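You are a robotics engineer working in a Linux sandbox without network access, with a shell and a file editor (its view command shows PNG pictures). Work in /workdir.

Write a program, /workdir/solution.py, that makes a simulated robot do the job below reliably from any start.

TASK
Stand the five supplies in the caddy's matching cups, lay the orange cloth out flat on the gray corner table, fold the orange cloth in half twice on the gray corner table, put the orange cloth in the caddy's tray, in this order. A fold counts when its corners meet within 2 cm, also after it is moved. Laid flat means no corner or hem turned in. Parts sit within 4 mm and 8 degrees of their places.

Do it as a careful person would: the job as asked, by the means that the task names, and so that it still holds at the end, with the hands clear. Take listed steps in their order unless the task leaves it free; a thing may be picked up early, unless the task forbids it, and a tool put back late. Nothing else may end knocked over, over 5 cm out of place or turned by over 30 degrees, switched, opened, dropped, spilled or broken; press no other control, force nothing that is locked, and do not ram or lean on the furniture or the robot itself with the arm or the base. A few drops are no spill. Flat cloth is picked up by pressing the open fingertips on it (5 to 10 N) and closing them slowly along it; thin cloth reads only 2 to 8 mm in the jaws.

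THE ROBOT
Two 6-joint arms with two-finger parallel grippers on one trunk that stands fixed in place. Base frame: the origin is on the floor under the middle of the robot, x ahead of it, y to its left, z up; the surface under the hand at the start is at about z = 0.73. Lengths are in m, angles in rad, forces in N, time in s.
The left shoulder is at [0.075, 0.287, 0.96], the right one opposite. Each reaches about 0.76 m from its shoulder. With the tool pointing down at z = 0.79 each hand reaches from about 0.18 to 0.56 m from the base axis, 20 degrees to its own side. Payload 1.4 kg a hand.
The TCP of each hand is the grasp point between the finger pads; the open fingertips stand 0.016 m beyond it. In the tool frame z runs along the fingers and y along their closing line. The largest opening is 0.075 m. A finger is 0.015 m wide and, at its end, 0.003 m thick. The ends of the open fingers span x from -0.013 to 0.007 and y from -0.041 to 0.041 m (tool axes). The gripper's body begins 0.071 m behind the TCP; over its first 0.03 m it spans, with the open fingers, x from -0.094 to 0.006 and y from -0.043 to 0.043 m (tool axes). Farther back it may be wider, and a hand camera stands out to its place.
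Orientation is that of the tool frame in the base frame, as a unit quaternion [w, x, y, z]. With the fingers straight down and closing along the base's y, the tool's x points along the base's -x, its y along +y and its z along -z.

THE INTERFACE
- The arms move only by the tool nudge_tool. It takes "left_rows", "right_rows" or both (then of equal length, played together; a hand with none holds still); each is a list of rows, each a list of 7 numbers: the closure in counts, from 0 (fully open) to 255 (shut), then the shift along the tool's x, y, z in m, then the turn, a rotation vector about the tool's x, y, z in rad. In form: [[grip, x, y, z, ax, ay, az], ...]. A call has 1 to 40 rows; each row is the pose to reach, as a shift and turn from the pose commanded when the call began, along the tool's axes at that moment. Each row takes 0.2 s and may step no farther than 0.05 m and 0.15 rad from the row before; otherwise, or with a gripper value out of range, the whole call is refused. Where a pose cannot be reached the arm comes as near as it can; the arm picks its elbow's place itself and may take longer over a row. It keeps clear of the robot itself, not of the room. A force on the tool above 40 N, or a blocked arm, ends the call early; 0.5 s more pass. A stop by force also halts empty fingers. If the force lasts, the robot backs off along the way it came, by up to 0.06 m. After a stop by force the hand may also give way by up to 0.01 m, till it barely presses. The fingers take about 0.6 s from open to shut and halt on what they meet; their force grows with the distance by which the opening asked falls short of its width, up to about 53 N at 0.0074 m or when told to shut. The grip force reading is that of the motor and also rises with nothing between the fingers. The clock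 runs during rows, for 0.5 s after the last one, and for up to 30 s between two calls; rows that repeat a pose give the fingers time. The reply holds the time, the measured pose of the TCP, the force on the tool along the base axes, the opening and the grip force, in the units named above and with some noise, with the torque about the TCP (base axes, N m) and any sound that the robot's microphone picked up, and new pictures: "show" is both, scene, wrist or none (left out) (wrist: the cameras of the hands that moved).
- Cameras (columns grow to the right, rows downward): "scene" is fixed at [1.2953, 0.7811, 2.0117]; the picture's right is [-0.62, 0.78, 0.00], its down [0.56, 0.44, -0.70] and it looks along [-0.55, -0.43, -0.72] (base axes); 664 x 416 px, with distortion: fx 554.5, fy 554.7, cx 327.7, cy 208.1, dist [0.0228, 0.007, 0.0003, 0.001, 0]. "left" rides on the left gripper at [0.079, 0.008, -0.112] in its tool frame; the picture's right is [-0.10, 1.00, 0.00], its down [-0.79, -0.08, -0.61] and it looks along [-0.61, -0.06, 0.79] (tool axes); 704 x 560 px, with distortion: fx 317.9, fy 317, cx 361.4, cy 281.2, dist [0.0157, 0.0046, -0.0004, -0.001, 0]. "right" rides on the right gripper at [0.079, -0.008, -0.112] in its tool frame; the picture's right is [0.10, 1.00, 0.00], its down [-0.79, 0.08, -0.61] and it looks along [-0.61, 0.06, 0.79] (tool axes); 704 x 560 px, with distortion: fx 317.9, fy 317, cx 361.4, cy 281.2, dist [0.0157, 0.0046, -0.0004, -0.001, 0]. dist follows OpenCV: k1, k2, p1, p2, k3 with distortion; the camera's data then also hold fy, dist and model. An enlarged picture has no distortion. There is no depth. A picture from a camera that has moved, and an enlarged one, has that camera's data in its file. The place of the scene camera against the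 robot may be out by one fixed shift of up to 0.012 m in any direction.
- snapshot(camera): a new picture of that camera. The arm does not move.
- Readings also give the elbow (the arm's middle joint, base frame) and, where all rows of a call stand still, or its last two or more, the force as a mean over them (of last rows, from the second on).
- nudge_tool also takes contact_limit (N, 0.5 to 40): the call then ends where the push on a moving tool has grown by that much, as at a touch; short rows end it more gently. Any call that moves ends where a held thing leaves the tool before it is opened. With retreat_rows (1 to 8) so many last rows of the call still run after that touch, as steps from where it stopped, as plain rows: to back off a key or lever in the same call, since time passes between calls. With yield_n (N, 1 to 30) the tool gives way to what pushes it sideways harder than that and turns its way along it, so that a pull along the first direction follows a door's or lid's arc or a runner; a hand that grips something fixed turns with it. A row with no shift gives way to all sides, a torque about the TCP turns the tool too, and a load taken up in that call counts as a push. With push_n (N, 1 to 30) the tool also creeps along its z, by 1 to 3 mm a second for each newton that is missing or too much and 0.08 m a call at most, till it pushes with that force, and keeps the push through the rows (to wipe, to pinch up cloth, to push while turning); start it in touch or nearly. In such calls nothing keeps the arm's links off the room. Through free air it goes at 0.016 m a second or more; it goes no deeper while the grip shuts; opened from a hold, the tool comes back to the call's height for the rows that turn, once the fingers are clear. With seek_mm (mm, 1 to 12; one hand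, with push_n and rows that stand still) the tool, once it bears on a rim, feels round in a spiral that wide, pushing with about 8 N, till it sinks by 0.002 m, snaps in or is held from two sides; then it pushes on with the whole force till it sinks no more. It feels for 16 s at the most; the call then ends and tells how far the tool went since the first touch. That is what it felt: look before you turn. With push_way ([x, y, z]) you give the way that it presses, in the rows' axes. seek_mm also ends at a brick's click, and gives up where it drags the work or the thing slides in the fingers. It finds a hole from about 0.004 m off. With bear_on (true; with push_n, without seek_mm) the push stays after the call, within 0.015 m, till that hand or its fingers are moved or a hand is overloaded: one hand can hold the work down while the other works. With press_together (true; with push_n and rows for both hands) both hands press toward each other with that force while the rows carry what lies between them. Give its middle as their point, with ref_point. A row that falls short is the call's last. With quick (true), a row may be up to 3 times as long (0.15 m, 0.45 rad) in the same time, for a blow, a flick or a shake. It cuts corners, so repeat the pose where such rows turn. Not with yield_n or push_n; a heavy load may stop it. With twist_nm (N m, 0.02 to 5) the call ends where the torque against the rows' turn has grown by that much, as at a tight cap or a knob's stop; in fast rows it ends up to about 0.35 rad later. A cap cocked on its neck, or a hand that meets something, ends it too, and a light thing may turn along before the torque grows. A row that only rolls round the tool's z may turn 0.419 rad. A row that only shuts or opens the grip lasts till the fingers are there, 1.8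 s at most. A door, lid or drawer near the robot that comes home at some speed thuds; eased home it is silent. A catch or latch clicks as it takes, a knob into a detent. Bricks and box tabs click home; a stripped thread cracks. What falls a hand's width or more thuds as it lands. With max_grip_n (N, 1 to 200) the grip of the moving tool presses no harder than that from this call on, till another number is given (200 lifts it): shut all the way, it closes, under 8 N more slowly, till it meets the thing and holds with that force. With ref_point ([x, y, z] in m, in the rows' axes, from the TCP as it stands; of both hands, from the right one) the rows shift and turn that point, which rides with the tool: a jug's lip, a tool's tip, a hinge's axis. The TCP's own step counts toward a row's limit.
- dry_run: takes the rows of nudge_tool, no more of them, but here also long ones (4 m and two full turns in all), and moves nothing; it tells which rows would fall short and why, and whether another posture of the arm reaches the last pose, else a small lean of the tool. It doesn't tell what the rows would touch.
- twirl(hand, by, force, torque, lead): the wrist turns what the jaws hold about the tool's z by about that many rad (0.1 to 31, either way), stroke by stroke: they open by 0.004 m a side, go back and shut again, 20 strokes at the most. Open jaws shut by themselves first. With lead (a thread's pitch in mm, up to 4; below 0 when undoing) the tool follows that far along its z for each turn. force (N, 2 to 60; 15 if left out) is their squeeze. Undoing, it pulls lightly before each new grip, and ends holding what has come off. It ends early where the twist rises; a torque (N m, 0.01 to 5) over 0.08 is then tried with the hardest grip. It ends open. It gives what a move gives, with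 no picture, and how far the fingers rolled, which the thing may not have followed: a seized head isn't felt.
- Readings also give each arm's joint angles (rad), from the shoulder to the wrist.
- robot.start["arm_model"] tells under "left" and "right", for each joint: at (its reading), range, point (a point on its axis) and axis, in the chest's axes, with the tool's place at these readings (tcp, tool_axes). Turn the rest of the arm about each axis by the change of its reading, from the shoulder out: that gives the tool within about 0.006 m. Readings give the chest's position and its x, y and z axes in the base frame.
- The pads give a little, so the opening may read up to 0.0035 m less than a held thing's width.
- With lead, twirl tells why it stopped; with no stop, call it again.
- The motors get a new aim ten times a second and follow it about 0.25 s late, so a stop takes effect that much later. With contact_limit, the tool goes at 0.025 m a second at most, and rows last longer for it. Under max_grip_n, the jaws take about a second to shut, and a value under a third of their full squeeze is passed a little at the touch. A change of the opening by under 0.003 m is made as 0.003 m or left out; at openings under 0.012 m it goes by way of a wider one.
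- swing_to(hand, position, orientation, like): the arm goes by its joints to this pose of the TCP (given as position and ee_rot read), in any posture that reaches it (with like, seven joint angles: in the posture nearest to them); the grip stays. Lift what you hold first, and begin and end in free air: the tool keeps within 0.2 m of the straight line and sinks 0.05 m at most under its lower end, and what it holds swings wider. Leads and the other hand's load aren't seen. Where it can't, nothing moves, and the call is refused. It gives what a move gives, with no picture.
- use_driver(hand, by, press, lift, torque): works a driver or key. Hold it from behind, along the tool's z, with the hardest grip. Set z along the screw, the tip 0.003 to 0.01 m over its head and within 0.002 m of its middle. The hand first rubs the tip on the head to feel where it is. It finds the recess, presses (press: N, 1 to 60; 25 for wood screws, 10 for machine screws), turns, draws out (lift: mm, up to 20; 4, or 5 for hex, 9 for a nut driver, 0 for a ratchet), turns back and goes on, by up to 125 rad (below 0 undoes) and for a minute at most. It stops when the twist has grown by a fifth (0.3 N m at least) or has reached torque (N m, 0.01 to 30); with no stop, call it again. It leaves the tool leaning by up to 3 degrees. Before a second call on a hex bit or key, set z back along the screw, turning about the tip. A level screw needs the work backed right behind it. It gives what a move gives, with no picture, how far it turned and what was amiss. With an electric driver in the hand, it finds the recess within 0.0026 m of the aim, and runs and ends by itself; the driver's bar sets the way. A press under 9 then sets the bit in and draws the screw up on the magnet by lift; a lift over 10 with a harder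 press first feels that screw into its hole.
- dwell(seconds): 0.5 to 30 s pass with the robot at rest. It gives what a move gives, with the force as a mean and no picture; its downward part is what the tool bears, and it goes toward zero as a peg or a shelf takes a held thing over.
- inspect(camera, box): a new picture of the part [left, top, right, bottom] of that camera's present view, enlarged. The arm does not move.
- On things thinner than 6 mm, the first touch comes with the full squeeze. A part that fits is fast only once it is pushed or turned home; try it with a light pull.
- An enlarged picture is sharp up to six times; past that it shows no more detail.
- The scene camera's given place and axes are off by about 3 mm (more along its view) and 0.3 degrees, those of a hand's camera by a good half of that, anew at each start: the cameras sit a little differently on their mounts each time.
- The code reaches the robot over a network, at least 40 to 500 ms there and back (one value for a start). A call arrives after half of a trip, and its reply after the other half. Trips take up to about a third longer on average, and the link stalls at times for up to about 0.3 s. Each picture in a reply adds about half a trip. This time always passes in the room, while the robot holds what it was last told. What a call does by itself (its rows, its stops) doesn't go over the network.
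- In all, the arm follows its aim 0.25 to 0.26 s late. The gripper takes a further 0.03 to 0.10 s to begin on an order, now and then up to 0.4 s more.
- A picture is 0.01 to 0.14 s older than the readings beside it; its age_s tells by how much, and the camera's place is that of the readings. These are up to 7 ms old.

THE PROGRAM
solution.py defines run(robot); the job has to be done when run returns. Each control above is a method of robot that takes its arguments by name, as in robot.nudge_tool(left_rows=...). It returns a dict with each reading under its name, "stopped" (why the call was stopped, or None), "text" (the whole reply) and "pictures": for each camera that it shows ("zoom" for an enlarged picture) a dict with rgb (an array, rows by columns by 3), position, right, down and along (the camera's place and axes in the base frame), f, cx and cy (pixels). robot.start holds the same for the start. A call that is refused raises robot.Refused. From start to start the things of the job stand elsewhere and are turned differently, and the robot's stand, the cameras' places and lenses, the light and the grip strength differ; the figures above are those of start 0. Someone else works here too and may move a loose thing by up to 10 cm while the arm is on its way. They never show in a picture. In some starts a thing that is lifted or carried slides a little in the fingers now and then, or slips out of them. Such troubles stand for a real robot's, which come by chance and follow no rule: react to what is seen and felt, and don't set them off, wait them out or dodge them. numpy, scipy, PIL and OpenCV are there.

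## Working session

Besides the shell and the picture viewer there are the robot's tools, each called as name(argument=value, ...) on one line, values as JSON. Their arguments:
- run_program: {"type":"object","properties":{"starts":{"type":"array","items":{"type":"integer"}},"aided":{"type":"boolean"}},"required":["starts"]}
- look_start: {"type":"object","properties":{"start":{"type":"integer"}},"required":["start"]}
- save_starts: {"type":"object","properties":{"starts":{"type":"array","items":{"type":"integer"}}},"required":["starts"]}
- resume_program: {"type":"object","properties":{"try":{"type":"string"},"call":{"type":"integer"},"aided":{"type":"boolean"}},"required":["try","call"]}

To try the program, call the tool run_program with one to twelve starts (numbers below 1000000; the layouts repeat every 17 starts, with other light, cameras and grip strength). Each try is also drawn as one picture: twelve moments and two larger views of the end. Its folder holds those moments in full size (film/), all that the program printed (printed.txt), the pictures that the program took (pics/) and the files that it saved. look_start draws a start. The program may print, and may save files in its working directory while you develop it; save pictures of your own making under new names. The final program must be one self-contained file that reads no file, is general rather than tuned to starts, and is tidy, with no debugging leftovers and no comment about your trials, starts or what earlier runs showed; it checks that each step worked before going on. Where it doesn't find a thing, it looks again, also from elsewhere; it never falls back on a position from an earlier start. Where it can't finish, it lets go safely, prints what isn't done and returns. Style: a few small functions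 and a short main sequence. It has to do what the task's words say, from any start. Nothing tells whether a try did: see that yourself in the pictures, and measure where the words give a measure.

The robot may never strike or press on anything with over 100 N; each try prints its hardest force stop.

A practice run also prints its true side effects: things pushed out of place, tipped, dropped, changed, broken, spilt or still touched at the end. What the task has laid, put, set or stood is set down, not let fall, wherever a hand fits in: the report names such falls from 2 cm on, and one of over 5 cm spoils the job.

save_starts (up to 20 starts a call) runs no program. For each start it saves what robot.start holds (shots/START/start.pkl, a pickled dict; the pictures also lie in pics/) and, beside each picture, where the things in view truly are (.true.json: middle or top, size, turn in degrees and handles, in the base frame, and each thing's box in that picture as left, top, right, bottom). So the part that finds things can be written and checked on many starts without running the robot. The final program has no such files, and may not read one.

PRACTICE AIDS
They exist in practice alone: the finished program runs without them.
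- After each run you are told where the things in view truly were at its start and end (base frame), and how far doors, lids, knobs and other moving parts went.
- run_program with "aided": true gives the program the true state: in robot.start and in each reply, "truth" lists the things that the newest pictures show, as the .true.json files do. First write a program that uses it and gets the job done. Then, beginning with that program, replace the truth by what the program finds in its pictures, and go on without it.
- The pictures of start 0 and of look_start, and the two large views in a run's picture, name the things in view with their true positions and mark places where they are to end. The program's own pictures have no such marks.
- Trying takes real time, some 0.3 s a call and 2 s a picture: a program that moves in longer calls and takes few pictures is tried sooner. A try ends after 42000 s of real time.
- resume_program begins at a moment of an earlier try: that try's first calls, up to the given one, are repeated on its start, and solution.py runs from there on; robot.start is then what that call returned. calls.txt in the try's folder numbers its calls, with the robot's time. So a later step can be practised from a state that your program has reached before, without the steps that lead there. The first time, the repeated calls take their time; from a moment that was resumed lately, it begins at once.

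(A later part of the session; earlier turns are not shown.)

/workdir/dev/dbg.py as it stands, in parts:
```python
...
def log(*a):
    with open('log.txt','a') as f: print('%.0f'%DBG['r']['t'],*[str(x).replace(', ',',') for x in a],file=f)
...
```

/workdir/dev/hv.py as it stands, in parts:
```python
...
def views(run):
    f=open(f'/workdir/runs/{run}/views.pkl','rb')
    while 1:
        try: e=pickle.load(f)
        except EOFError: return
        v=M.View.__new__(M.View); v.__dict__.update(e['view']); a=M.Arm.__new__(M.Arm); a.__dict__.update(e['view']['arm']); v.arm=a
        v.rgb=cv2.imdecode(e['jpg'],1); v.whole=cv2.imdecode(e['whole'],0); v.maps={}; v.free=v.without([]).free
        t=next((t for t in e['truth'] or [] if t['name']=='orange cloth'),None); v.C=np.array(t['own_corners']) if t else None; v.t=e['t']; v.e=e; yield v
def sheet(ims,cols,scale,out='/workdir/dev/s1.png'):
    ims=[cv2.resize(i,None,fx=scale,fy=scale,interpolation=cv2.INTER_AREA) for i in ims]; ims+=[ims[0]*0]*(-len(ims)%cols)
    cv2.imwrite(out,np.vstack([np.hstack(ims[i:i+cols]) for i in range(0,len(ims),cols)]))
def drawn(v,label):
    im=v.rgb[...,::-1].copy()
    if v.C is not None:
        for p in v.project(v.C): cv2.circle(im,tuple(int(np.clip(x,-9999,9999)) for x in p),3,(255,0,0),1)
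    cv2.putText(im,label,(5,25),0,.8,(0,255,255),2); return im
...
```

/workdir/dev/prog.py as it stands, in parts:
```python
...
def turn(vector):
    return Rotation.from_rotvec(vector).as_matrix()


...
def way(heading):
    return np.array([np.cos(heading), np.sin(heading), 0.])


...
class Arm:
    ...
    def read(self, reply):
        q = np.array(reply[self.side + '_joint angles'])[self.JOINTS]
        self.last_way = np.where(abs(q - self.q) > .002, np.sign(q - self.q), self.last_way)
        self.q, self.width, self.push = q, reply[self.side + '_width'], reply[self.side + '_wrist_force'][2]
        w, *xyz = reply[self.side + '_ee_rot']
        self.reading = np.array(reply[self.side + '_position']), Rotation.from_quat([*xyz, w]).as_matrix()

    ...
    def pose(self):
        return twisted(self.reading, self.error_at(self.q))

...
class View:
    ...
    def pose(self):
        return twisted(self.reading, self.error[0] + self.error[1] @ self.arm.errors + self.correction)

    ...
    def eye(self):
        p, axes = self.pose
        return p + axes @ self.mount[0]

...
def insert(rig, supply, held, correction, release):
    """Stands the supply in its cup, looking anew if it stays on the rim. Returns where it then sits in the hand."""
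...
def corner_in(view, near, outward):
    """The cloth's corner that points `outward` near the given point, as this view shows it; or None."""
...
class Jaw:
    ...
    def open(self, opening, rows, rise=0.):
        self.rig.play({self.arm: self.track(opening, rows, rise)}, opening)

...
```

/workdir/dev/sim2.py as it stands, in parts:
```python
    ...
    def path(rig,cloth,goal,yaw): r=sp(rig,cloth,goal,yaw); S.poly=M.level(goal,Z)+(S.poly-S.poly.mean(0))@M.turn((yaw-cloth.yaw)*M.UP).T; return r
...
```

View /workdir/dev/s1.png

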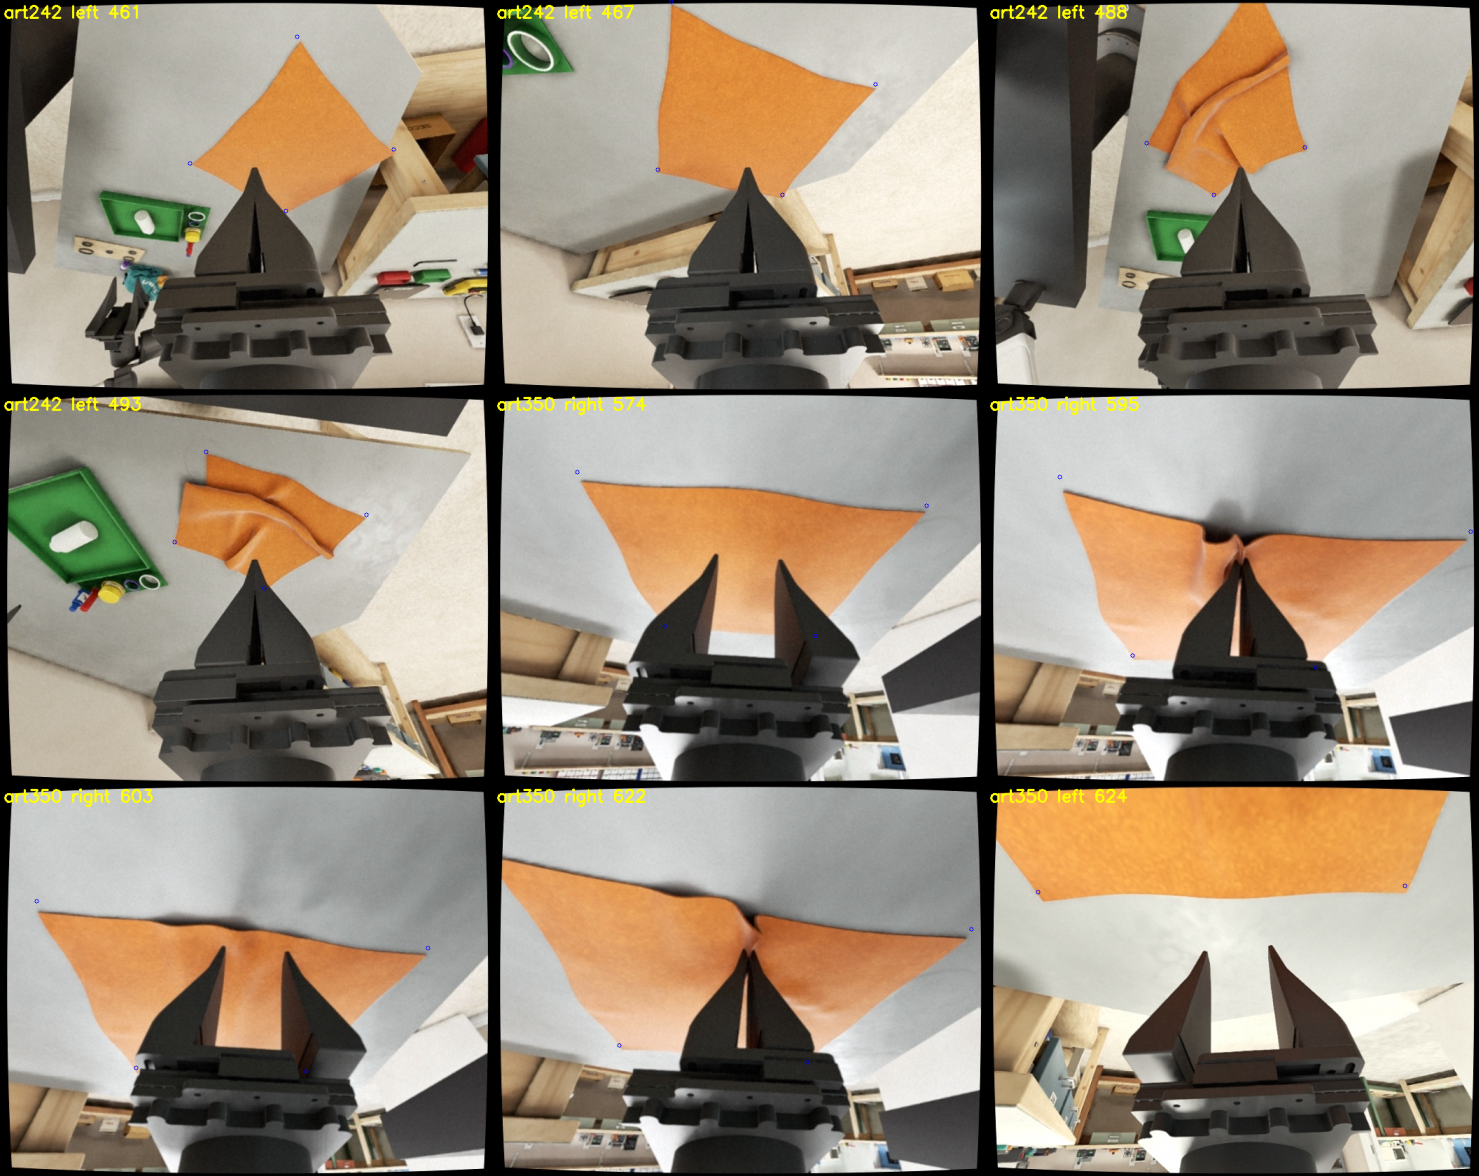

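```bash
cd /workdir; cat > dev/y11.py <<'E'
import glob,re,sys,numpy as np
np.set_printoptions(precision=1,suppress=True,linewidth=200)
for run in sys.argv[1:]:
    R=[]
    for d in sorted(glob.glob(f'runs/{run}_start*')):
        try: L=open(d+'/log.txt').read()
        except: continue
        o=[]
        for tag in('fold2','turned','tray'):
            m=re.findall(tag+r' =(\d+)/\d+ (\[\[.*?\]\])',L)
            if m:
                C=np.array(eval(m[-1][1]),float); o.append((int(m[-1][0]),(C[:2].mean(0)-C[2:].mean(0))[:2],(C[1]-C[0])[:2],(C[3]-C[2])[:2]))
        if o: print(d[5:],*[f'| {a} off{b} top{c} bot{e}' for a,b,c,e in o]); R.append(np.r_[o[0][1],o[0][2],o[0][3]])
    print('mean',np.mean(R,0),'sd',np.std(R,0))
E
python dev/y11.py 037 038 039; awk '$2>570 && $2<591' runs/039_start350/trace.txt | cut -c1-200
```

```text
037_start0 | 15 off[-9.5  3.5] top[-5. 13.] bot[2. 2.] | 18 off[-7.5 -8.5] top[-16.  -3.] bot[-1.  2.] | 34 off[-11.5 -26.5] top[-16.  -6.] bot[-1.  1.]
037_start108 | 15 off[-8.  6.] top[-4. 10.] bot[4. 2.] | 18 off[-9.5 -6. ] top[-14.  -2.] bot[-1.  4.] | 35 off[-18. -20.] top[-18.  -3.] bot[ 0. -3.]
037_start144 | 15 off[-4.5  6. ] top[-5. 11.] bot[6. 1.] | 17 off[-8.5 -4. ] top[-13.  -4.] bot[0. 6.] | 32 off[-13.5 -15. ] top[-11.  -3.] bot[ -6. -15.]
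037_start18 | 10 off[ 2. -4.] top[-1. 10.] bot[5. 2.] | 13 off[3.  0.5] top[-13.   0.] bot[-1.  5.] | 21 off[  4.  -15.5] top[-12.  -9.] bot[-2.  2.]
037_start180 | 14 off[-2.  -1.5] top[-4. 14.] bot[4. 1.] | 17 off[-1. -3.] top[-17.  -1.] bot[-1.  3.] | 32 off[ -1.5 -24.5] top[-23. -11.] bot[0. 0.]
037_start198 | 18 off[-2.5  0. ] top[-10.  16.] bot[3. 2.] | 20 off[-1.  -2.5] top[-19.  -7.] bot[-1.  4.] | 30 off[ -4. -13.] top[-20.  -9.] bot[ -2. -17.]
037_start36 | 31 off[13.  15.5] top[  6. -24.] bot[12. -1.] | 31 off[-18.5  10. ] top[21. 10.] bot[ 0. 12.] | 38 off[-19.5 -19.5] top[10.  3.] bot[ -5. -14.]
037_start54 | 17 off[-12.   -5.5] top[-4. 15.] bot[4. 2.] | 18 off[ -0.5 -13.5] top[-18.   0.] bot[-1.  3.] | 41 off[ 16.5 -34. ] top[-20. -13.] bot[-1. -1.]
037_start72 | 11 off[ 4. -3.] top[-4. 11.] bot[4. 1.] | 15 off[2.5 3.5] top[-16.  -3.] bot[-1.  4.] | 19 off[ 6. -2.] top[-14. -14.] bot[-2.  2.]
037_start90 | 151 off[-39. -65.] top[ 93. 119.] bot[-3.  1.] | 154 off[ 56.5 -48.5] top[-101.  117.] bot[-2. -2.] | 154 off[ 70. -34.] top[-133.   72.] bot[-1. -6.]
mean [-5.8 -4.8  6.2 19.5  4.1  1.3] sd [13.  20.9 29.2 35.   3.5  0.9]
038_start0 | 11 off[-1.  5.] top[-5.  9.] bot[5. 1.] | 12 off[-6.5  0.5] top[-12.  -1.] bot[1. 4.] | 13 off[-7.5  1.5] top[-13.  -1.] bot[0. 4.]
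038_start108 | 17 off[-3.  8.] top[-5. 14.] bot[7. 0.] | 17 off[-9.5 -1. ] top[-15.   0.] bot[0. 6.] | 17 off[-9.5 -1.5] top[-14.   2.] bot[1. 3.]
038_start126 | 14 off[-5.5 -6.5] top[-3. 13.] bot[2. 2.] | 15 off[ 2.5 -8. ] top[-16.   1.] bot[-1.  3.] | 21 off[  5.5 -14.5] top[-13. -11.] bot[-2.  2.]
038_start144 | 12 off[-2.5 -3.5] top[-2. 13.] bot[5. 0.] | 13 off[ 1.5 -3.5] top[-13.   0.] bot[2. 5.] | 15 off[ 0.5 -6. ] top[-15.  -5.] bot[2. 9.]
038_start162 | 10 off[-1.5  2.5] top[-2. 10.] bot[3. 1.] | 13 off[-5.5 -1. ] top[-13.   1.] bot[0. 3.] | 17 off[-4.5 -5.5] top[-12. -12.] bot[-3.  1.]
038_start18 | 12 off[ 7.  -4.5] top[1. 8.] bot[5. 3.] | 12 off[5.  5.5] top[-7.  3.] bot[-1.  6.] | 20 off[-1.  -6.5] top[-15. -14.] bot[-3.  5.]
038_start180 | 13 off[-4.   5.5] top[-3. 12.] bot[5. 1.] | 16 off[-8.5 -2. ] top[-16.   2.] bot[1. 4.] | 26 off[ -8.5 -19.5] top[-15.  -2.] bot[0. 1.]
038_start198 | 11 off[-0.5  4.5] top[-3. 12.] bot[4. 3.] | 13 off[-6.5  0. ] top[-14.  -2.] bot[-1.  6.] | 29 off[-12.5 -17.5] top[-15.  -7.] bot[-2.  4.]
038_start36 | 9 off[2.  3.5] top[0. 6.] bot[4. 3.] | 11 off[-5.5  2. ] top[-7.  0.] bot[-2.  4.] | 10 off[-3. -1.] top[-9. -7.] bot[-3.  5.]
038_start54 | 12 off[-7.5  4. ] top[0. 6.] bot[9. 2.] | 15 off[-9.5 -5. ] top[-7.  3.] bot[2. 7.] | 30 off[ -7.5 -19.5] top[-9. -9.] bot[-2.  8.]
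038_start72 | 28 off[ -9. -22.] top[-11.   0.] bot[1. 4.] | 32 off[  0.  -26.5] top[-12.  -8.] bot[-2.  3.]
038_start90 | 14 off[-2.  -7.5] top[-4. 13.] bot[2. 2.] | 15 off[ 4.5 -5.5] top[-16.   0.] bot[-1.  3.] | 19 off[  3.5 -13. ] top[-17.  -9.] bot[-2.  3.]
mean [-2.3 -0.9 -3.1  9.7  4.3  1.8] sd [4.  8.1 3.  3.9 2.1 1.2]
039_start261 | 18 off[-6.5  9.5] top[-4. 11.] bot[5. 0.] | 20 off[-13.   -3.5] top[-13.   0.] bot[1. 5.] | 29 off[-19.5  -3. ] top[-17.  -4.] bot[0. 6.]
039_start306 | 8 off[1.  0.5] top[-1.  8.] bot[5. 1.] | 9 off[-2.5  0.5] top[-10.   2.] bot[1. 5.] | 10 off[-2. -3.] top[-10.   1.] bot[0. 1.]
039_start331 | 18 off[-4.5 13. ] top[-2.  8.] bot[5. 2.] | 20 off[-15.5   0.5] top[-9.  0.] bot[0. 5.]
039_start370 | 11 off[-2.5  2.5] top[-4. 12.] bot[5. 1.] | 13 off[-4.5 -2.5] top[-13.   0.] bot[0. 5.] | 14 off[-3.  -3.5] top[-13.  -7.] bot[-1.  4.]
039_start388 | 9 off[2.5 0.5] top[-4.  9.] bot[5. 2.] | 11 off[-2.5  2. ] top[-11.  -1.] bot[0. 5.] | 11 off[-2.5 -0.5] top[-12.   0.] bot[-1.  3.]
039_start407 | 13 off[3.5 9.5] top[-4.  7.] bot[5. 0.] | 16 off[-10.    5.5] top[-10.  -3.] bot[2. 4.] | 19 off[-14.   -0.5] top[-10.  -5.] bot[0. 4.]
mean [-1.1  5.9 -3.2  9.2  5.   1. ] sd [3.7 4.9 1.2 1.8 0.  0.8]
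238 573.1 {'right_rows': 17, 'left_rows': 17} | l [0.424 0.331 0.819] q[-0.06  0.53  1.82  0.76  1.84  1.32] w0.04 F[0.1, 0.9, 0.8] | r [0.389 0.066 0.828] q[ 0.84  0.83  1.27  0.74  1.4  -0.5 ] w0.04
239 574.3 {'show': 'wrist', 'right_rows': 1} | r [0.389 0.066 0.828] q[ 0.84  0.83  1.27  0.74  1.4  -0.5 ] w0.04 F[0.0, -0.7, -0.2] 
240 576.4 {'right_rows': 4} | r [0.382 0.083 0.761] q[ 0.88  0.98  1.25  0.62  1.4  -0.49] w0.04 F[-5.2, -6.1, 1.1] 
241 577.5 {'right_rows': 1} | r [0.385 0.085 0.759] q[ 0.88  1.    1.23  0.62  1.41 -0.49] w0.04 F[-4.1, -4.3, 1.3] 
242 578.6 {'right_rows': 1} | r [0.385 0.088 0.76 ] q[ 0.88  1.    1.23  0.61  1.41 -0.48] w0.04 F[0.0, -0.1, -0.3] 
243 579.7 {'right_rows': 1} | r [0.384 0.085 0.757] q[ 0.87  1.    1.24  0.61  1.41 -0.48] w0.04 F[3.8, 3.5, 0.3] 
244 580.9 {'right_rows': 1} | r [0.384 0.084 0.757] q[ 0.87  1.    1.24  0.61  1.41 -0.48] w0.04 F[-1.0, 0.6, -0.4] 
245 582.1 {'right_rows': 1} | r [0.384 0.084 0.757] q[ 0.87  1.    1.24  0.61  1.42 -0.48] w0.04 F[-2.2, -2.3, 0.1] 
246 583.3 {'right_rows': 1} | r [0.388 0.087 0.758] q[ 0.87  1.    1.24  0.6   1.42 -0.48] w0.04 F[-2.0, -1.9, 1.0] 
247 585.0 {'right_rows': 4} | r [0.389 0.089 0.755] q[ 0.87  1.    1.24  0.58  1.41 -0.48] w0.04 F[0.4, 0.2, 2.4] 
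248 586.7 {'right_rows': 4} | r [0.388 0.088 0.753] q[ 0.88  1.01  1.24  0.58  1.41 -0.48] w0.04 F[-3.2, -4.2, 9.5] 
249 590.2 {'max_grip_n': 25, 'right_rows': 1} | r [0.387 0.089 0.753] q[ 0.87  1.01  1.24  0.58  1.4  -0.48] w0.0023 F[-2.6, -1.8, 9.2] 
```

```bash
cd /workdir; cat > dev/y12.py <<'E'
import sys,glob,re; sys.path.insert(0,'/workdir/dev')
from hv import *
ims=[]
for run in sys.argv[1:]:
    L=open(f'runs/{run}/log.txt').read()
    t=float(re.findall(r'(\d+)   opening',L)[-1]); tc=float(re.findall(r'(\d+)  clamped',L)[-1]); tt=float(re.findall(r'(\d+)  traced',L)[-1])
    V=[v for v in views(run) if v.arm.side=='left']
    for T in tt,tc,t:
        v=[v for v in V if v.t<T+.6][-1]; ims.append(drawn(v,f'{run[-3:]} {v.t:.0f}')[60:420,100:620])
sheet(ims,3,.95)
E
python dev/y12.py 039_start261 039_start331 039_start388 039_start306
```

```text
(no output)
```

View /workdir/dev/s1.png

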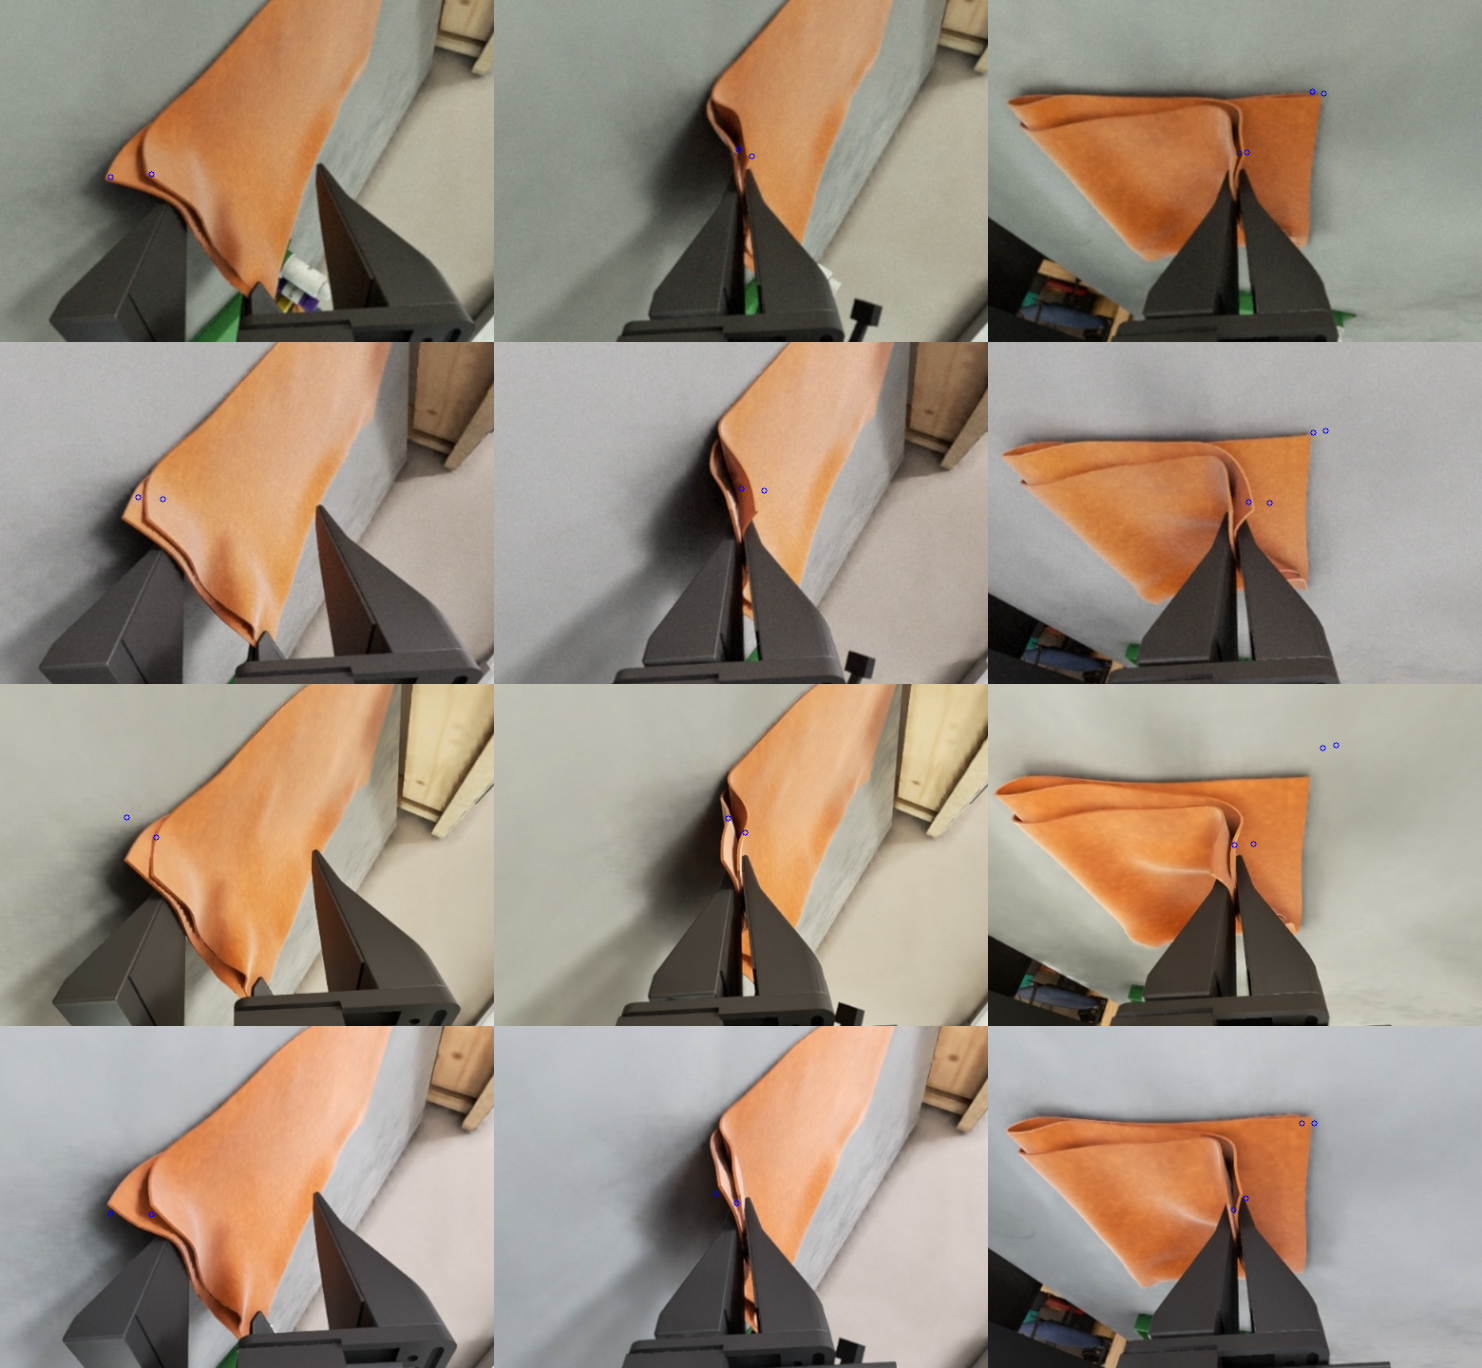

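```bash
cd /workdir; cat > dev/y13.py <<'E'
import sys,glob,re; sys.path.insert(0,'/workdir/dev')
from hv import *
np.set_printoptions(precision=1,suppress=True,linewidth=200)
R=[]
for d in sorted(glob.glob('runs/03[6-9]_start*')):
    run=d[5:]
    try:
        L=open(d+'/log.txt').read()
        t=float(re.findall(r'(\d+)   opening',L)[-1]); tt=float(re.findall(r'(\d+)  traced',L)[-1])
        C=np.array(eval(re.findall(r'fold2 =\d+/\d+ (\[\[.*?\]\])',L)[-1]),float)
        yaw,flap=re.findall(r'clamped \S+ yaw (\S+) flap (\S+)',L)[-1]; yaw=np.radians(float(yaw)); flap=np.array(eval(flap))
        B=np.array(eval(re.findall(r'opening h \S+ B (\S+)',L)[-1])); T=np.array(eval(re.findall(r'opening h \S+ B \S+ T (\S+)',L)[-1]))
        A0=np.array(eval(re.findall(r'traced tip \S+ \S+ A (\S+)',L)[-1]))
        A1=np.array(eval(re.findall(r'clamped .* A (\S+)',L)[-1]))
    except Exception as e: continue
    off=(C[:2].mean(0)-C[2:].mean(0))[:2]
    if abs(off).max()>30: continue
    V=[v for v in views(run) if v.arm.side=='left' and tt-30<v.t<t+1]
    a=[v for v in V if v.t<tt+.6][-1]; b=[v for v in V if v.t<t+.6][-1]
    tip=lambda v:v.pose[0]+v.pose[1]@[.005,-(max(v.arm.width,.003)/2+.003),M.FINGERTIP]
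    ah,asd=M.way(yaw),M.way(yaw+np.pi/2)
    c=M.corner_in(a,tip(a)-.033*ah+.02*asd,asd-ah); f=M.corner_in(b,tip(b)+[.04,.027,0],np.array([1,1,0]))
    if c is None or f is None: print(run,'none'); continue
    lift=lambda v,p,z:v.eye+(p-v.eye)*(z-v.eye[2])/(p[2]-v.eye[2])
    c1=(lift(a,c,tip(a)[2]+.008)-tip(a))@M.turn(yaw*M.UP)*1e3; c0=(c-tip(a))@M.turn(yaw*M.UP)*1e3; f1=(f-tip(b))*1e3
    R.append(np.r_[off,flap,c0[:2],c1[:2],f1[:2],B.mean(0),T.mean(0),A0.mean(0),A1.mean(0),np.degrees(yaw),(tip(a)[2]-.73)*1e3,(tip(b)[2]-.73)*1e3,int(run[:3])])
    print(run,'off',off,'flap',flap,'new',c1[:2],'far',f1[:2],'land',off+f1[:2],'landT',off+B.mean(0),'A0',A0.mean(0),'T',T.mean(0),'yaw %.0f'%np.degrees(yaw))
np.save('dev/y13.npy',R)
E
python dev/y13.py
```

```text
036_start0 off [-10.   10.5] flap [34 22] new [-15.4  40.1] far [45.  18.3] land [35.  28.8] landT [32.5 27. ] A0 [-25.   23.   13.5] T [ 4.5 20.5 22. ] yaw 0
036_start108 off [11.5 12. ] flap [32 23] new [-18.8  39.5] far [46.5 20. ] land [58. 32.] landT [47. 29.] A0 [-35.5  19.   25.5] T [ 9. 18. 34.] yaw 4
036_start126 off [-13.  13.] flap [32 20] new [-18.8  35.7] far [43.  18.3] land [30.  31.3] landT [32.  34.5] A0 [-24.5  30.5  10. ] T [11.  31.5 15. ] yaw 8
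036_start18 off [-0.5 -5.5] flap [32 22] new [-22.6  34.9] far [33.5 26.5] land [33. 21.] landT [31.5 11. ] A0 [-23.5  16.5  14.5] T [ 0.5  8.5 18. ] yaw -0
036_start198 off [-5.  25.5] flap [33 27] new [-29.2  45. ] far [55.5  8. ] land [50.5 33.5] landT [46.  37.5] A0 [-32.   36.    5.5] T [ 1.5 37.5 30.5] yaw 6
036_start36 off [-2.5 10.5] flap [31 21] new [-21.7  33.6] far [41.  17.5] land [38.5 28. ] landT [41.5 31. ] A0 [-17.   31.    4.5] T [15.5 32.  18. ] yaw 7
036_start54 off [26.   3.5] flap [34 23] new [ 6.6 42.6] far [43.  23.3] land [69.  26.8] landT [71.  24.5] A0 [-17.   16.   11.5] T [10.  9. 41.] yaw 8
036_start72 off [-24.  -24.5] flap [33 24] new [-26.4  36.5] far [43.5 21.5] land [19.5 -3. ] landT [ 18.5 -24. ] A0 [-35.    9.    1.5] T [  1. -27.   8.] yaw -3
037_start0 off [-9.5  3.5] flap [33 22] new [-16.6  37. ] far [39.  26.5] land [29.5 30. ] landT [26.5 24.5] A0 [-26.5  22.5  14.5] T [ 6.  20.  20.5] yaw 1
037_start108 off [-8.  6.] flap [32 22] new [-22.1  33.9] far [39.5 24. ] land [31.5 30. ] landT [30. 27.] A0 [-24.5  27.5  14. ] T [ 7.5 24.5 18.5] yaw 8
037_start144 off [-4.5  6. ] flap [31 22] new [-21.7  31.3] far [37.  25.5] land [32.5 31.5] landT [37.5 35.5] A0 [-17.5  29.   13.5] T [13.  27.  20.5] yaw 8
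037_start18 off [ 2. -4.] flap [30 19] new [-20.   30.6] far [36.3 25.3] land [38.3 21.3] landT [34.5 12.5] A0 [-24.5  14.   13.5] T [ 4.  12.  12.5] yaw 6
037_start180 off [-2.  -1.5] flap [33 20] new [-8.7 35.6] far [39.  24.3] land [37.  22.8] landT [37.5 20. ] A0 [-19.5  21.   17.5] T [ 7.  15.5 20.5] yaw 3
037_start198 off [-2.5  0. ] flap [33 22] new [-25.2  34.1] far [41. 26.] land [38.5 26. ] landT [37.  28.5] A0 [-25.5  25.5  12. ] T [ 8.5 25.5 18.5] yaw 9
037_start36 off [13.  15.5] flap [33 25] new [-28.3  41.4] far [45.5  9.5] land [58.5 25. ] landT [58. 30.] A0 [-26.5  29.5   6. ] T [25.5 33.5 24. ] yaw 1
037_start54 off [-12.   -5.5] flap [35 22] new [-11.3  41.7] far [41.  27.3] land [29.  21.8] landT [31.  19.5] A0 [-19.   22.5  19.5] T [ 5.5 14.5 14.5] yaw 3
037_start72 off [ 4. -3.] flap [33 22] new [-23.6  32.6] far [37.  27.3] land [41.  24.3] landT [37.5 30.5] A0 [-21.  36.  12.] T [ 6.5 31.5 21. ] yaw -5
038_start0 off [-1.  5.] flap [34 25] new [-13.9  39.1] far [37.3 28.8] land [36.3 33.8] landT [33.5 27.5] A0 [-25.5  27.   12. ] T [10.5 23.  21.5] yaw 1
038_start108 off [-3.  8.] flap [34 22] new [-26.5  34.7] far [38.3 26.3] land [35.3 34.3] landT [33. 32.] A0 [-22.  26.  10.] T [ 7.  26.  20.5] yaw 1
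038_start126 off [-5.5 -6.5] flap [33 23] new [-20.5  22.7] far [38.8 27.3] land [33.3 20.8] landT [33.5 26.5] A0 [-21.5  27.   15.5] T [ 7.  20.5 19.5] yaw 3
038_start144 off [-2.5 -3.5] flap [33 21] new [-20.5  30.3] far [40.  25.3] land [37.5 21.8] landT [39.  26.5] A0 [-15.5  28.5  12.5] T [12.  23.  21.5] yaw 6
038_start162 off [-1.5  2.5] flap [33 21] new [-20.2  31. ] far [38.  26.5] land [36.5 29. ] landT [40. 27.] A0 [-20.5  28.   15. ] T [ 9.  23.5 19.5] yaw 4
038_start18 off [ 7.  -4.5] flap [32 21] new [-24.6  27.8] far [35.5 27. ] land [42.5 22.5] landT [39.5 12.5] A0 [-26.5  17.5  15. ] T [-0.5 10.5 22. ] yaw 4
038_start180 off [-4.   5.5] flap [33 20] new [-18.6  30.2] far [38.  24.3] land [34.  29.8] landT [35. 27.] A0 [-18.   24.   12.5] T [ 7.5 20.5 20.5] yaw 2
038_start198 off [-0.5  4.5] flap [32 21] new [-22.9  32.3] far [35.8 25.3] land [35.3 29.8] landT [34. 33.] A0 [-23.   28.5  11.5] T [10.5 25.5 21.5] yaw 8
038_start36 off [2.  3.5] flap [33 23] new [-24.8  33.3] far [36.8 27.3] land [38.8 30.8] landT [43. 34.] A0 [-23.5  26.    7. ] T [21. 30. 17.] yaw 14
038_start54 off [-7.5  4. ] flap [33 20] new [-18.   22.2] far [36.3 24.8] land [28.8 28.8] landT [28.5 28. ] A0 [-22.5  20.5  20.5] T [ 9.  15.5 20.5] yaw 6
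038_start90 off [-2.  -7.5] flap [32 22] new [-18.3  26.4] far [39.  23.3] land [37.  15.8] landT [37.5 25.5] A0 [-20.   27.5  17.5] T [ 8.5 19.5 19. ] yaw 1
039_start261 off [-6.5  9.5] flap [34 20] new [-27.7  35.1] far [40.3 25.8] land [33.8 35.3] landT [34.  36.5] A0 [-22.5  29.   10.5] T [12.  30.5 17.5] yaw 2
039_start306 off [1.  0.5] flap [32 24] new [-25.2  34.3] far [35.5 28.5] land [36.5 29. ] landT [36.5 26. ] A0 [-26.5  22.   11.5] T [11.5 22.5 23. ] yaw 9
039_start331 off [-4.5 13. ] flap [32 22] new [-21.   31.1] far [36.5 26.5] land [32.  39.5] landT [37. 41.] A0 [-14.5  33.   12. ] T [18.5 30.5 20. ] yaw 6
039_start370 off [-2.5  2.5] flap [32 20] new [-20.4  31. ] far [35.8 24.3] land [33.3 26.8] landT [29.5 25. ] A0 [-23.5  24.   14.5] T [ 5.  19.5 14. ] yaw 11
039_start388 off [2.5 0.5] flap [32 21] new [-19.9  29.6] far [35.8 26.3] land [38.3 26.8] landT [45.  41.5] A0 [-16.5  38.   12. ] T [13.  33.5 23. ] yaw 9
039_start407 off [3.5 9.5] flap [37 18] new [-22.   24.5] far [41.3 22.3] land [44.8 31.8] landT [50.  36.5] A0 [-21.   26.   13.5] T [16.5 26.5 26.5] yaw 11
```

```bash
cd /workdir; awk '$2>795 && $2<830' runs/039_start407/trace.txt | cut -c1-520;  awk '$2>776 && $2<800' runs/039_start306/trace.txt | cut -c1-220; grep -l "passed its limit" runs/03[5-9]*/trace.txt
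```

```text
302 795.4 {'right_rows': 5} | r [0.414 0.2   0.755] q[ 0.93  1.11  1.7  -0.82  1.16 -1.8 ] w0.0161 F[-1.5, -1.5, 3.4] 
303 797.6 {'max_grip_n': 25, 'right_rows': 1} | r [0.414 0.2   0.755] q[ 0.93  1.11  1.7  -0.82  1.16 -1.8 ] w0.0028 F[-0.8, 0.9, 1.6] 
304 799.1 {'max_grip_n': 200, 'right_rows': 2} | r [0.416 0.199 0.755] q[ 0.93  1.11  1.7  -0.82  1.16 -1.8 ] w0.0025 F[-0.6, 0.6, 1.1] 
305 801.1 {'left_rows': 5} | l [0.433 0.315 0.781] q[-0.17  0.71  1.71  0.85  1.06 -1.78] w0.0301 F[-0.7, -1.6, -2.2] 
306 803.6 {'right_rows': 4} | r [0.415 0.187 0.773] q[ 0.93  0.96  1.68 -0.47  1.2  -1.71] w0.0025 F[-2.6, -3.3, 0.4] 
307 805.1 {'right_rows': 2} | r [0.415 0.196 0.795] q[ 0.95  0.92  1.66 -0.44  1.21 -1.7 ] w0.0025 F[1.8, 1.4, -2.1] 
308 807.8 {'left_rows': 8} | l [0.385 0.278 0.816] q[-0.27  0.27  2.66 -0.3   0.67 -1.91] w0.0651 F[-0.1, -0.1, 2.6] 
309 809.0 {'show': 'wrist', 'left_rows': 1} | l [0.385 0.278 0.816] q[-0.27  0.27  2.66 -0.3   0.67 -1.91] w0.0651 F[0.2, 0.9, 1.7] 
310 811.2 {'left_rows': 4} | l [0.38  0.233 0.789] q[-0.02  0.7   2.89 -1.44  0.88 -1.38] w0.0651 F[1.4, 2.1, 1.9] 
311 812.4 {'left_rows': 1} | l [0.38  0.232 0.776] q[-0.06  0.74  2.84 -1.36  0.79 -1.48] w0.0651 F[0.4, -1.0, 2.4] 
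312 813.6 {'left_rows': 1} | l [0.382 0.233 0.775] q[-0.08  0.74  2.83 -1.32  0.76 -1.51] w0.0648 F[-1.5, 0.0, -0.2] 
313 816.5 {'left_rows': 8} | l [0.405 0.238 0.774] q[-0.07  0.72  2.76 -1.27  0.8  -1.42] w0.0651 F[0.7, -1.4, -1.2] ['stops so far: 1, the hardest at 40 N', 'stopped in row 8 (left hand): the force on the tool passed its limit at 40 N (the readings are from after the stop); the commanded pose is now the measured one']
314 817.7 {'show': 'wrist', 'left_rows': 1} | l [0.404 0.238 0.774] q[-0.07  0.72  2.76 -1.27  0.8  -1.42] w0.0651 F[0.1, 0.3, -0.2] ['stops so far: 1, the hardest at 40 N']
315 819.8 {'left_rows': 4} | l [0.414 0.249 0.776] q[ 0.1   0.65  2.78 -1.25  1.24 -1.32] w0.0648 F[-5.9, 0.8, 2.4] ['stops so far: 1, the hardest at 40 N']
316 821.1 {'show': 'wrist', 'left_rows': 1} | l [0.415 0.252 0.776] q[ 0.1   0.65  2.77 -1.25  1.26 -1.32] w0.0651 F[-3.1, -0.7, 0.1] ['stops so far: 1, the hardest at 40 N']
317 823.6 {'left_rows': 6} | l [0.42  0.29  0.776] q[ 0.03  0.62  2.75 -1.17  1.34 -1.36] w0.0651 F[0.0, -0.6, -0.7] ['stops so far: 1, the hardest at 40 N']
318 824.9 {'left_rows': 1} | l [0.422 0.298 0.778] q[ 0.02  0.62  2.75 -1.17  1.37 -1.38] w0.0651 F[0.3, -0.4, -0.1] ['stops so far: 1, the hardest at 40 N']
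319 826.2 {'show': 'wrist', 'left_rows': 1} | l [0.422 0.298 0.778] q[ 0.02  0.62  2.75 -1.17  1.37 -1.38] w0.0651 F[0.7, -0.3, -0.8] ['stops so far: 1, the hardest at 40 N']
320 827.7 {'show': 'wrist', 'right_rows': 1} | r [0.415 0.196 0.796] q[ 0.95  0.92  1.66 -0.44  1.21 -1.7 ] w0.0025 F[0.6, 0.6, 0.6] ['stops so far: 1, the hardest at 40 N']
332 776.4 {'right_rows': 5} | r [0.418 0.203 0.754] q[ 0.88  1.14  1.65 -0.7   1.08 -1.79] w0.016 F[-0.4, 0.0, 1.7] 
333 778.5 {'max_grip_n': 25, 'right_rows': 1} | r [0.417 0.202 0.755] q[ 0.88  1.14  1.65 -0.7   1.08 -1.79] w0.0027 F[0.1, -0.5, 0.7] 
334 779.8 {'max_grip_n': 200, 'right_rows': 2} | r [0.418 0.202 0.755] q[ 0.88  1.14  1.65 -0.7   1.08 -1.79] w0.0025 F[-0.6, -1.2, 1.1] 
335 781.6 {'left_rows': 5} | l [0.442 0.328 0.78 ] q[-0.16  0.76  1.62  0.95  1.06 -1.85] w0.03 F[-0.6, -0.7, -2.0] 
336 783.8 {'right_rows': 4} | r [0.416 0.191 0.772] q[ 0.88  1.    1.63 -0.35  1.12 -1.71] w0.0025 F[0.6, -0.2, -3.3] 
337 785.0 {'right_rows': 2} | r [0.419 0.197 0.793] q[ 0.89  0.96  1.61 -0.31  1.13 -1.71] w0.0025 F[0.5, 0.3, -2.7] 
338 787.6 {'left_rows': 8} | l [0.387 0.283 0.814] q[-0.23  0.28  2.64 -0.26  0.68 -1.92] w0.065 F[-0.2, 0.3, 0.0] 
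339 788.7 {'show': 'wrist', 'left_rows': 1} | l [0.387 0.282 0.814] q[-0.23  0.28  2.64 -0.26  0.68 -1.92] w0.065 F[-0.1, 0.8, 1.2] 
340 790.5 {'left_rows': 4} | l [0.386 0.237 0.79 ] q[-0.    0.64  2.85 -1.27  0.86 -1.45] w0.065 F[-0.4, 1.4, 4.0] 
341 791.6 {'left_rows': 1} | l [0.381 0.237 0.773] q[ 0.01  0.74  2.84 -1.35  0.88 -1.45] w0.065 F[-0.4, 0.7, 3.6] 
342 792.7 {'left_rows': 1} | l [0.388 0.238 0.776] q[ 0.01  0.74  2.83 -1.36  0.88 -1.45] w0.065 F[-0.9, 0.6, 3.3] 
343 795.2 {'left_rows': 8} | l [0.427 0.242 0.772] q[-0.01  0.73  2.67 -1.17  0.87 -1.46] w0.065 F[-0.7, -0.8, -1.5] 
344 796.3 {'show': 'wrist', 'left_rows': 1} | l [0.427 0.242 0.772] q[-0.01  0.73  2.67 -1.17  0.87 -1.46] w0.065 F[-1.7, -1.7, -2.6] 
345 798.4 {'left_rows': 5} | l [0.432 0.282 0.779] q[ 0.01  0.61  2.7  -1.06  1.17 -1.47] w0.065 F[1.6, -0.4, -3.7] 
346 799.4 {'show': 'wrist', 'left_rows': 1} | l [0.432 0.282 0.779] q[ 0.01  0.61  2.7  -1.06  1.16 -1.47] w0.065 F[0.3, 0.3, -2.7] 
runs/039_start407/trace.txt
```

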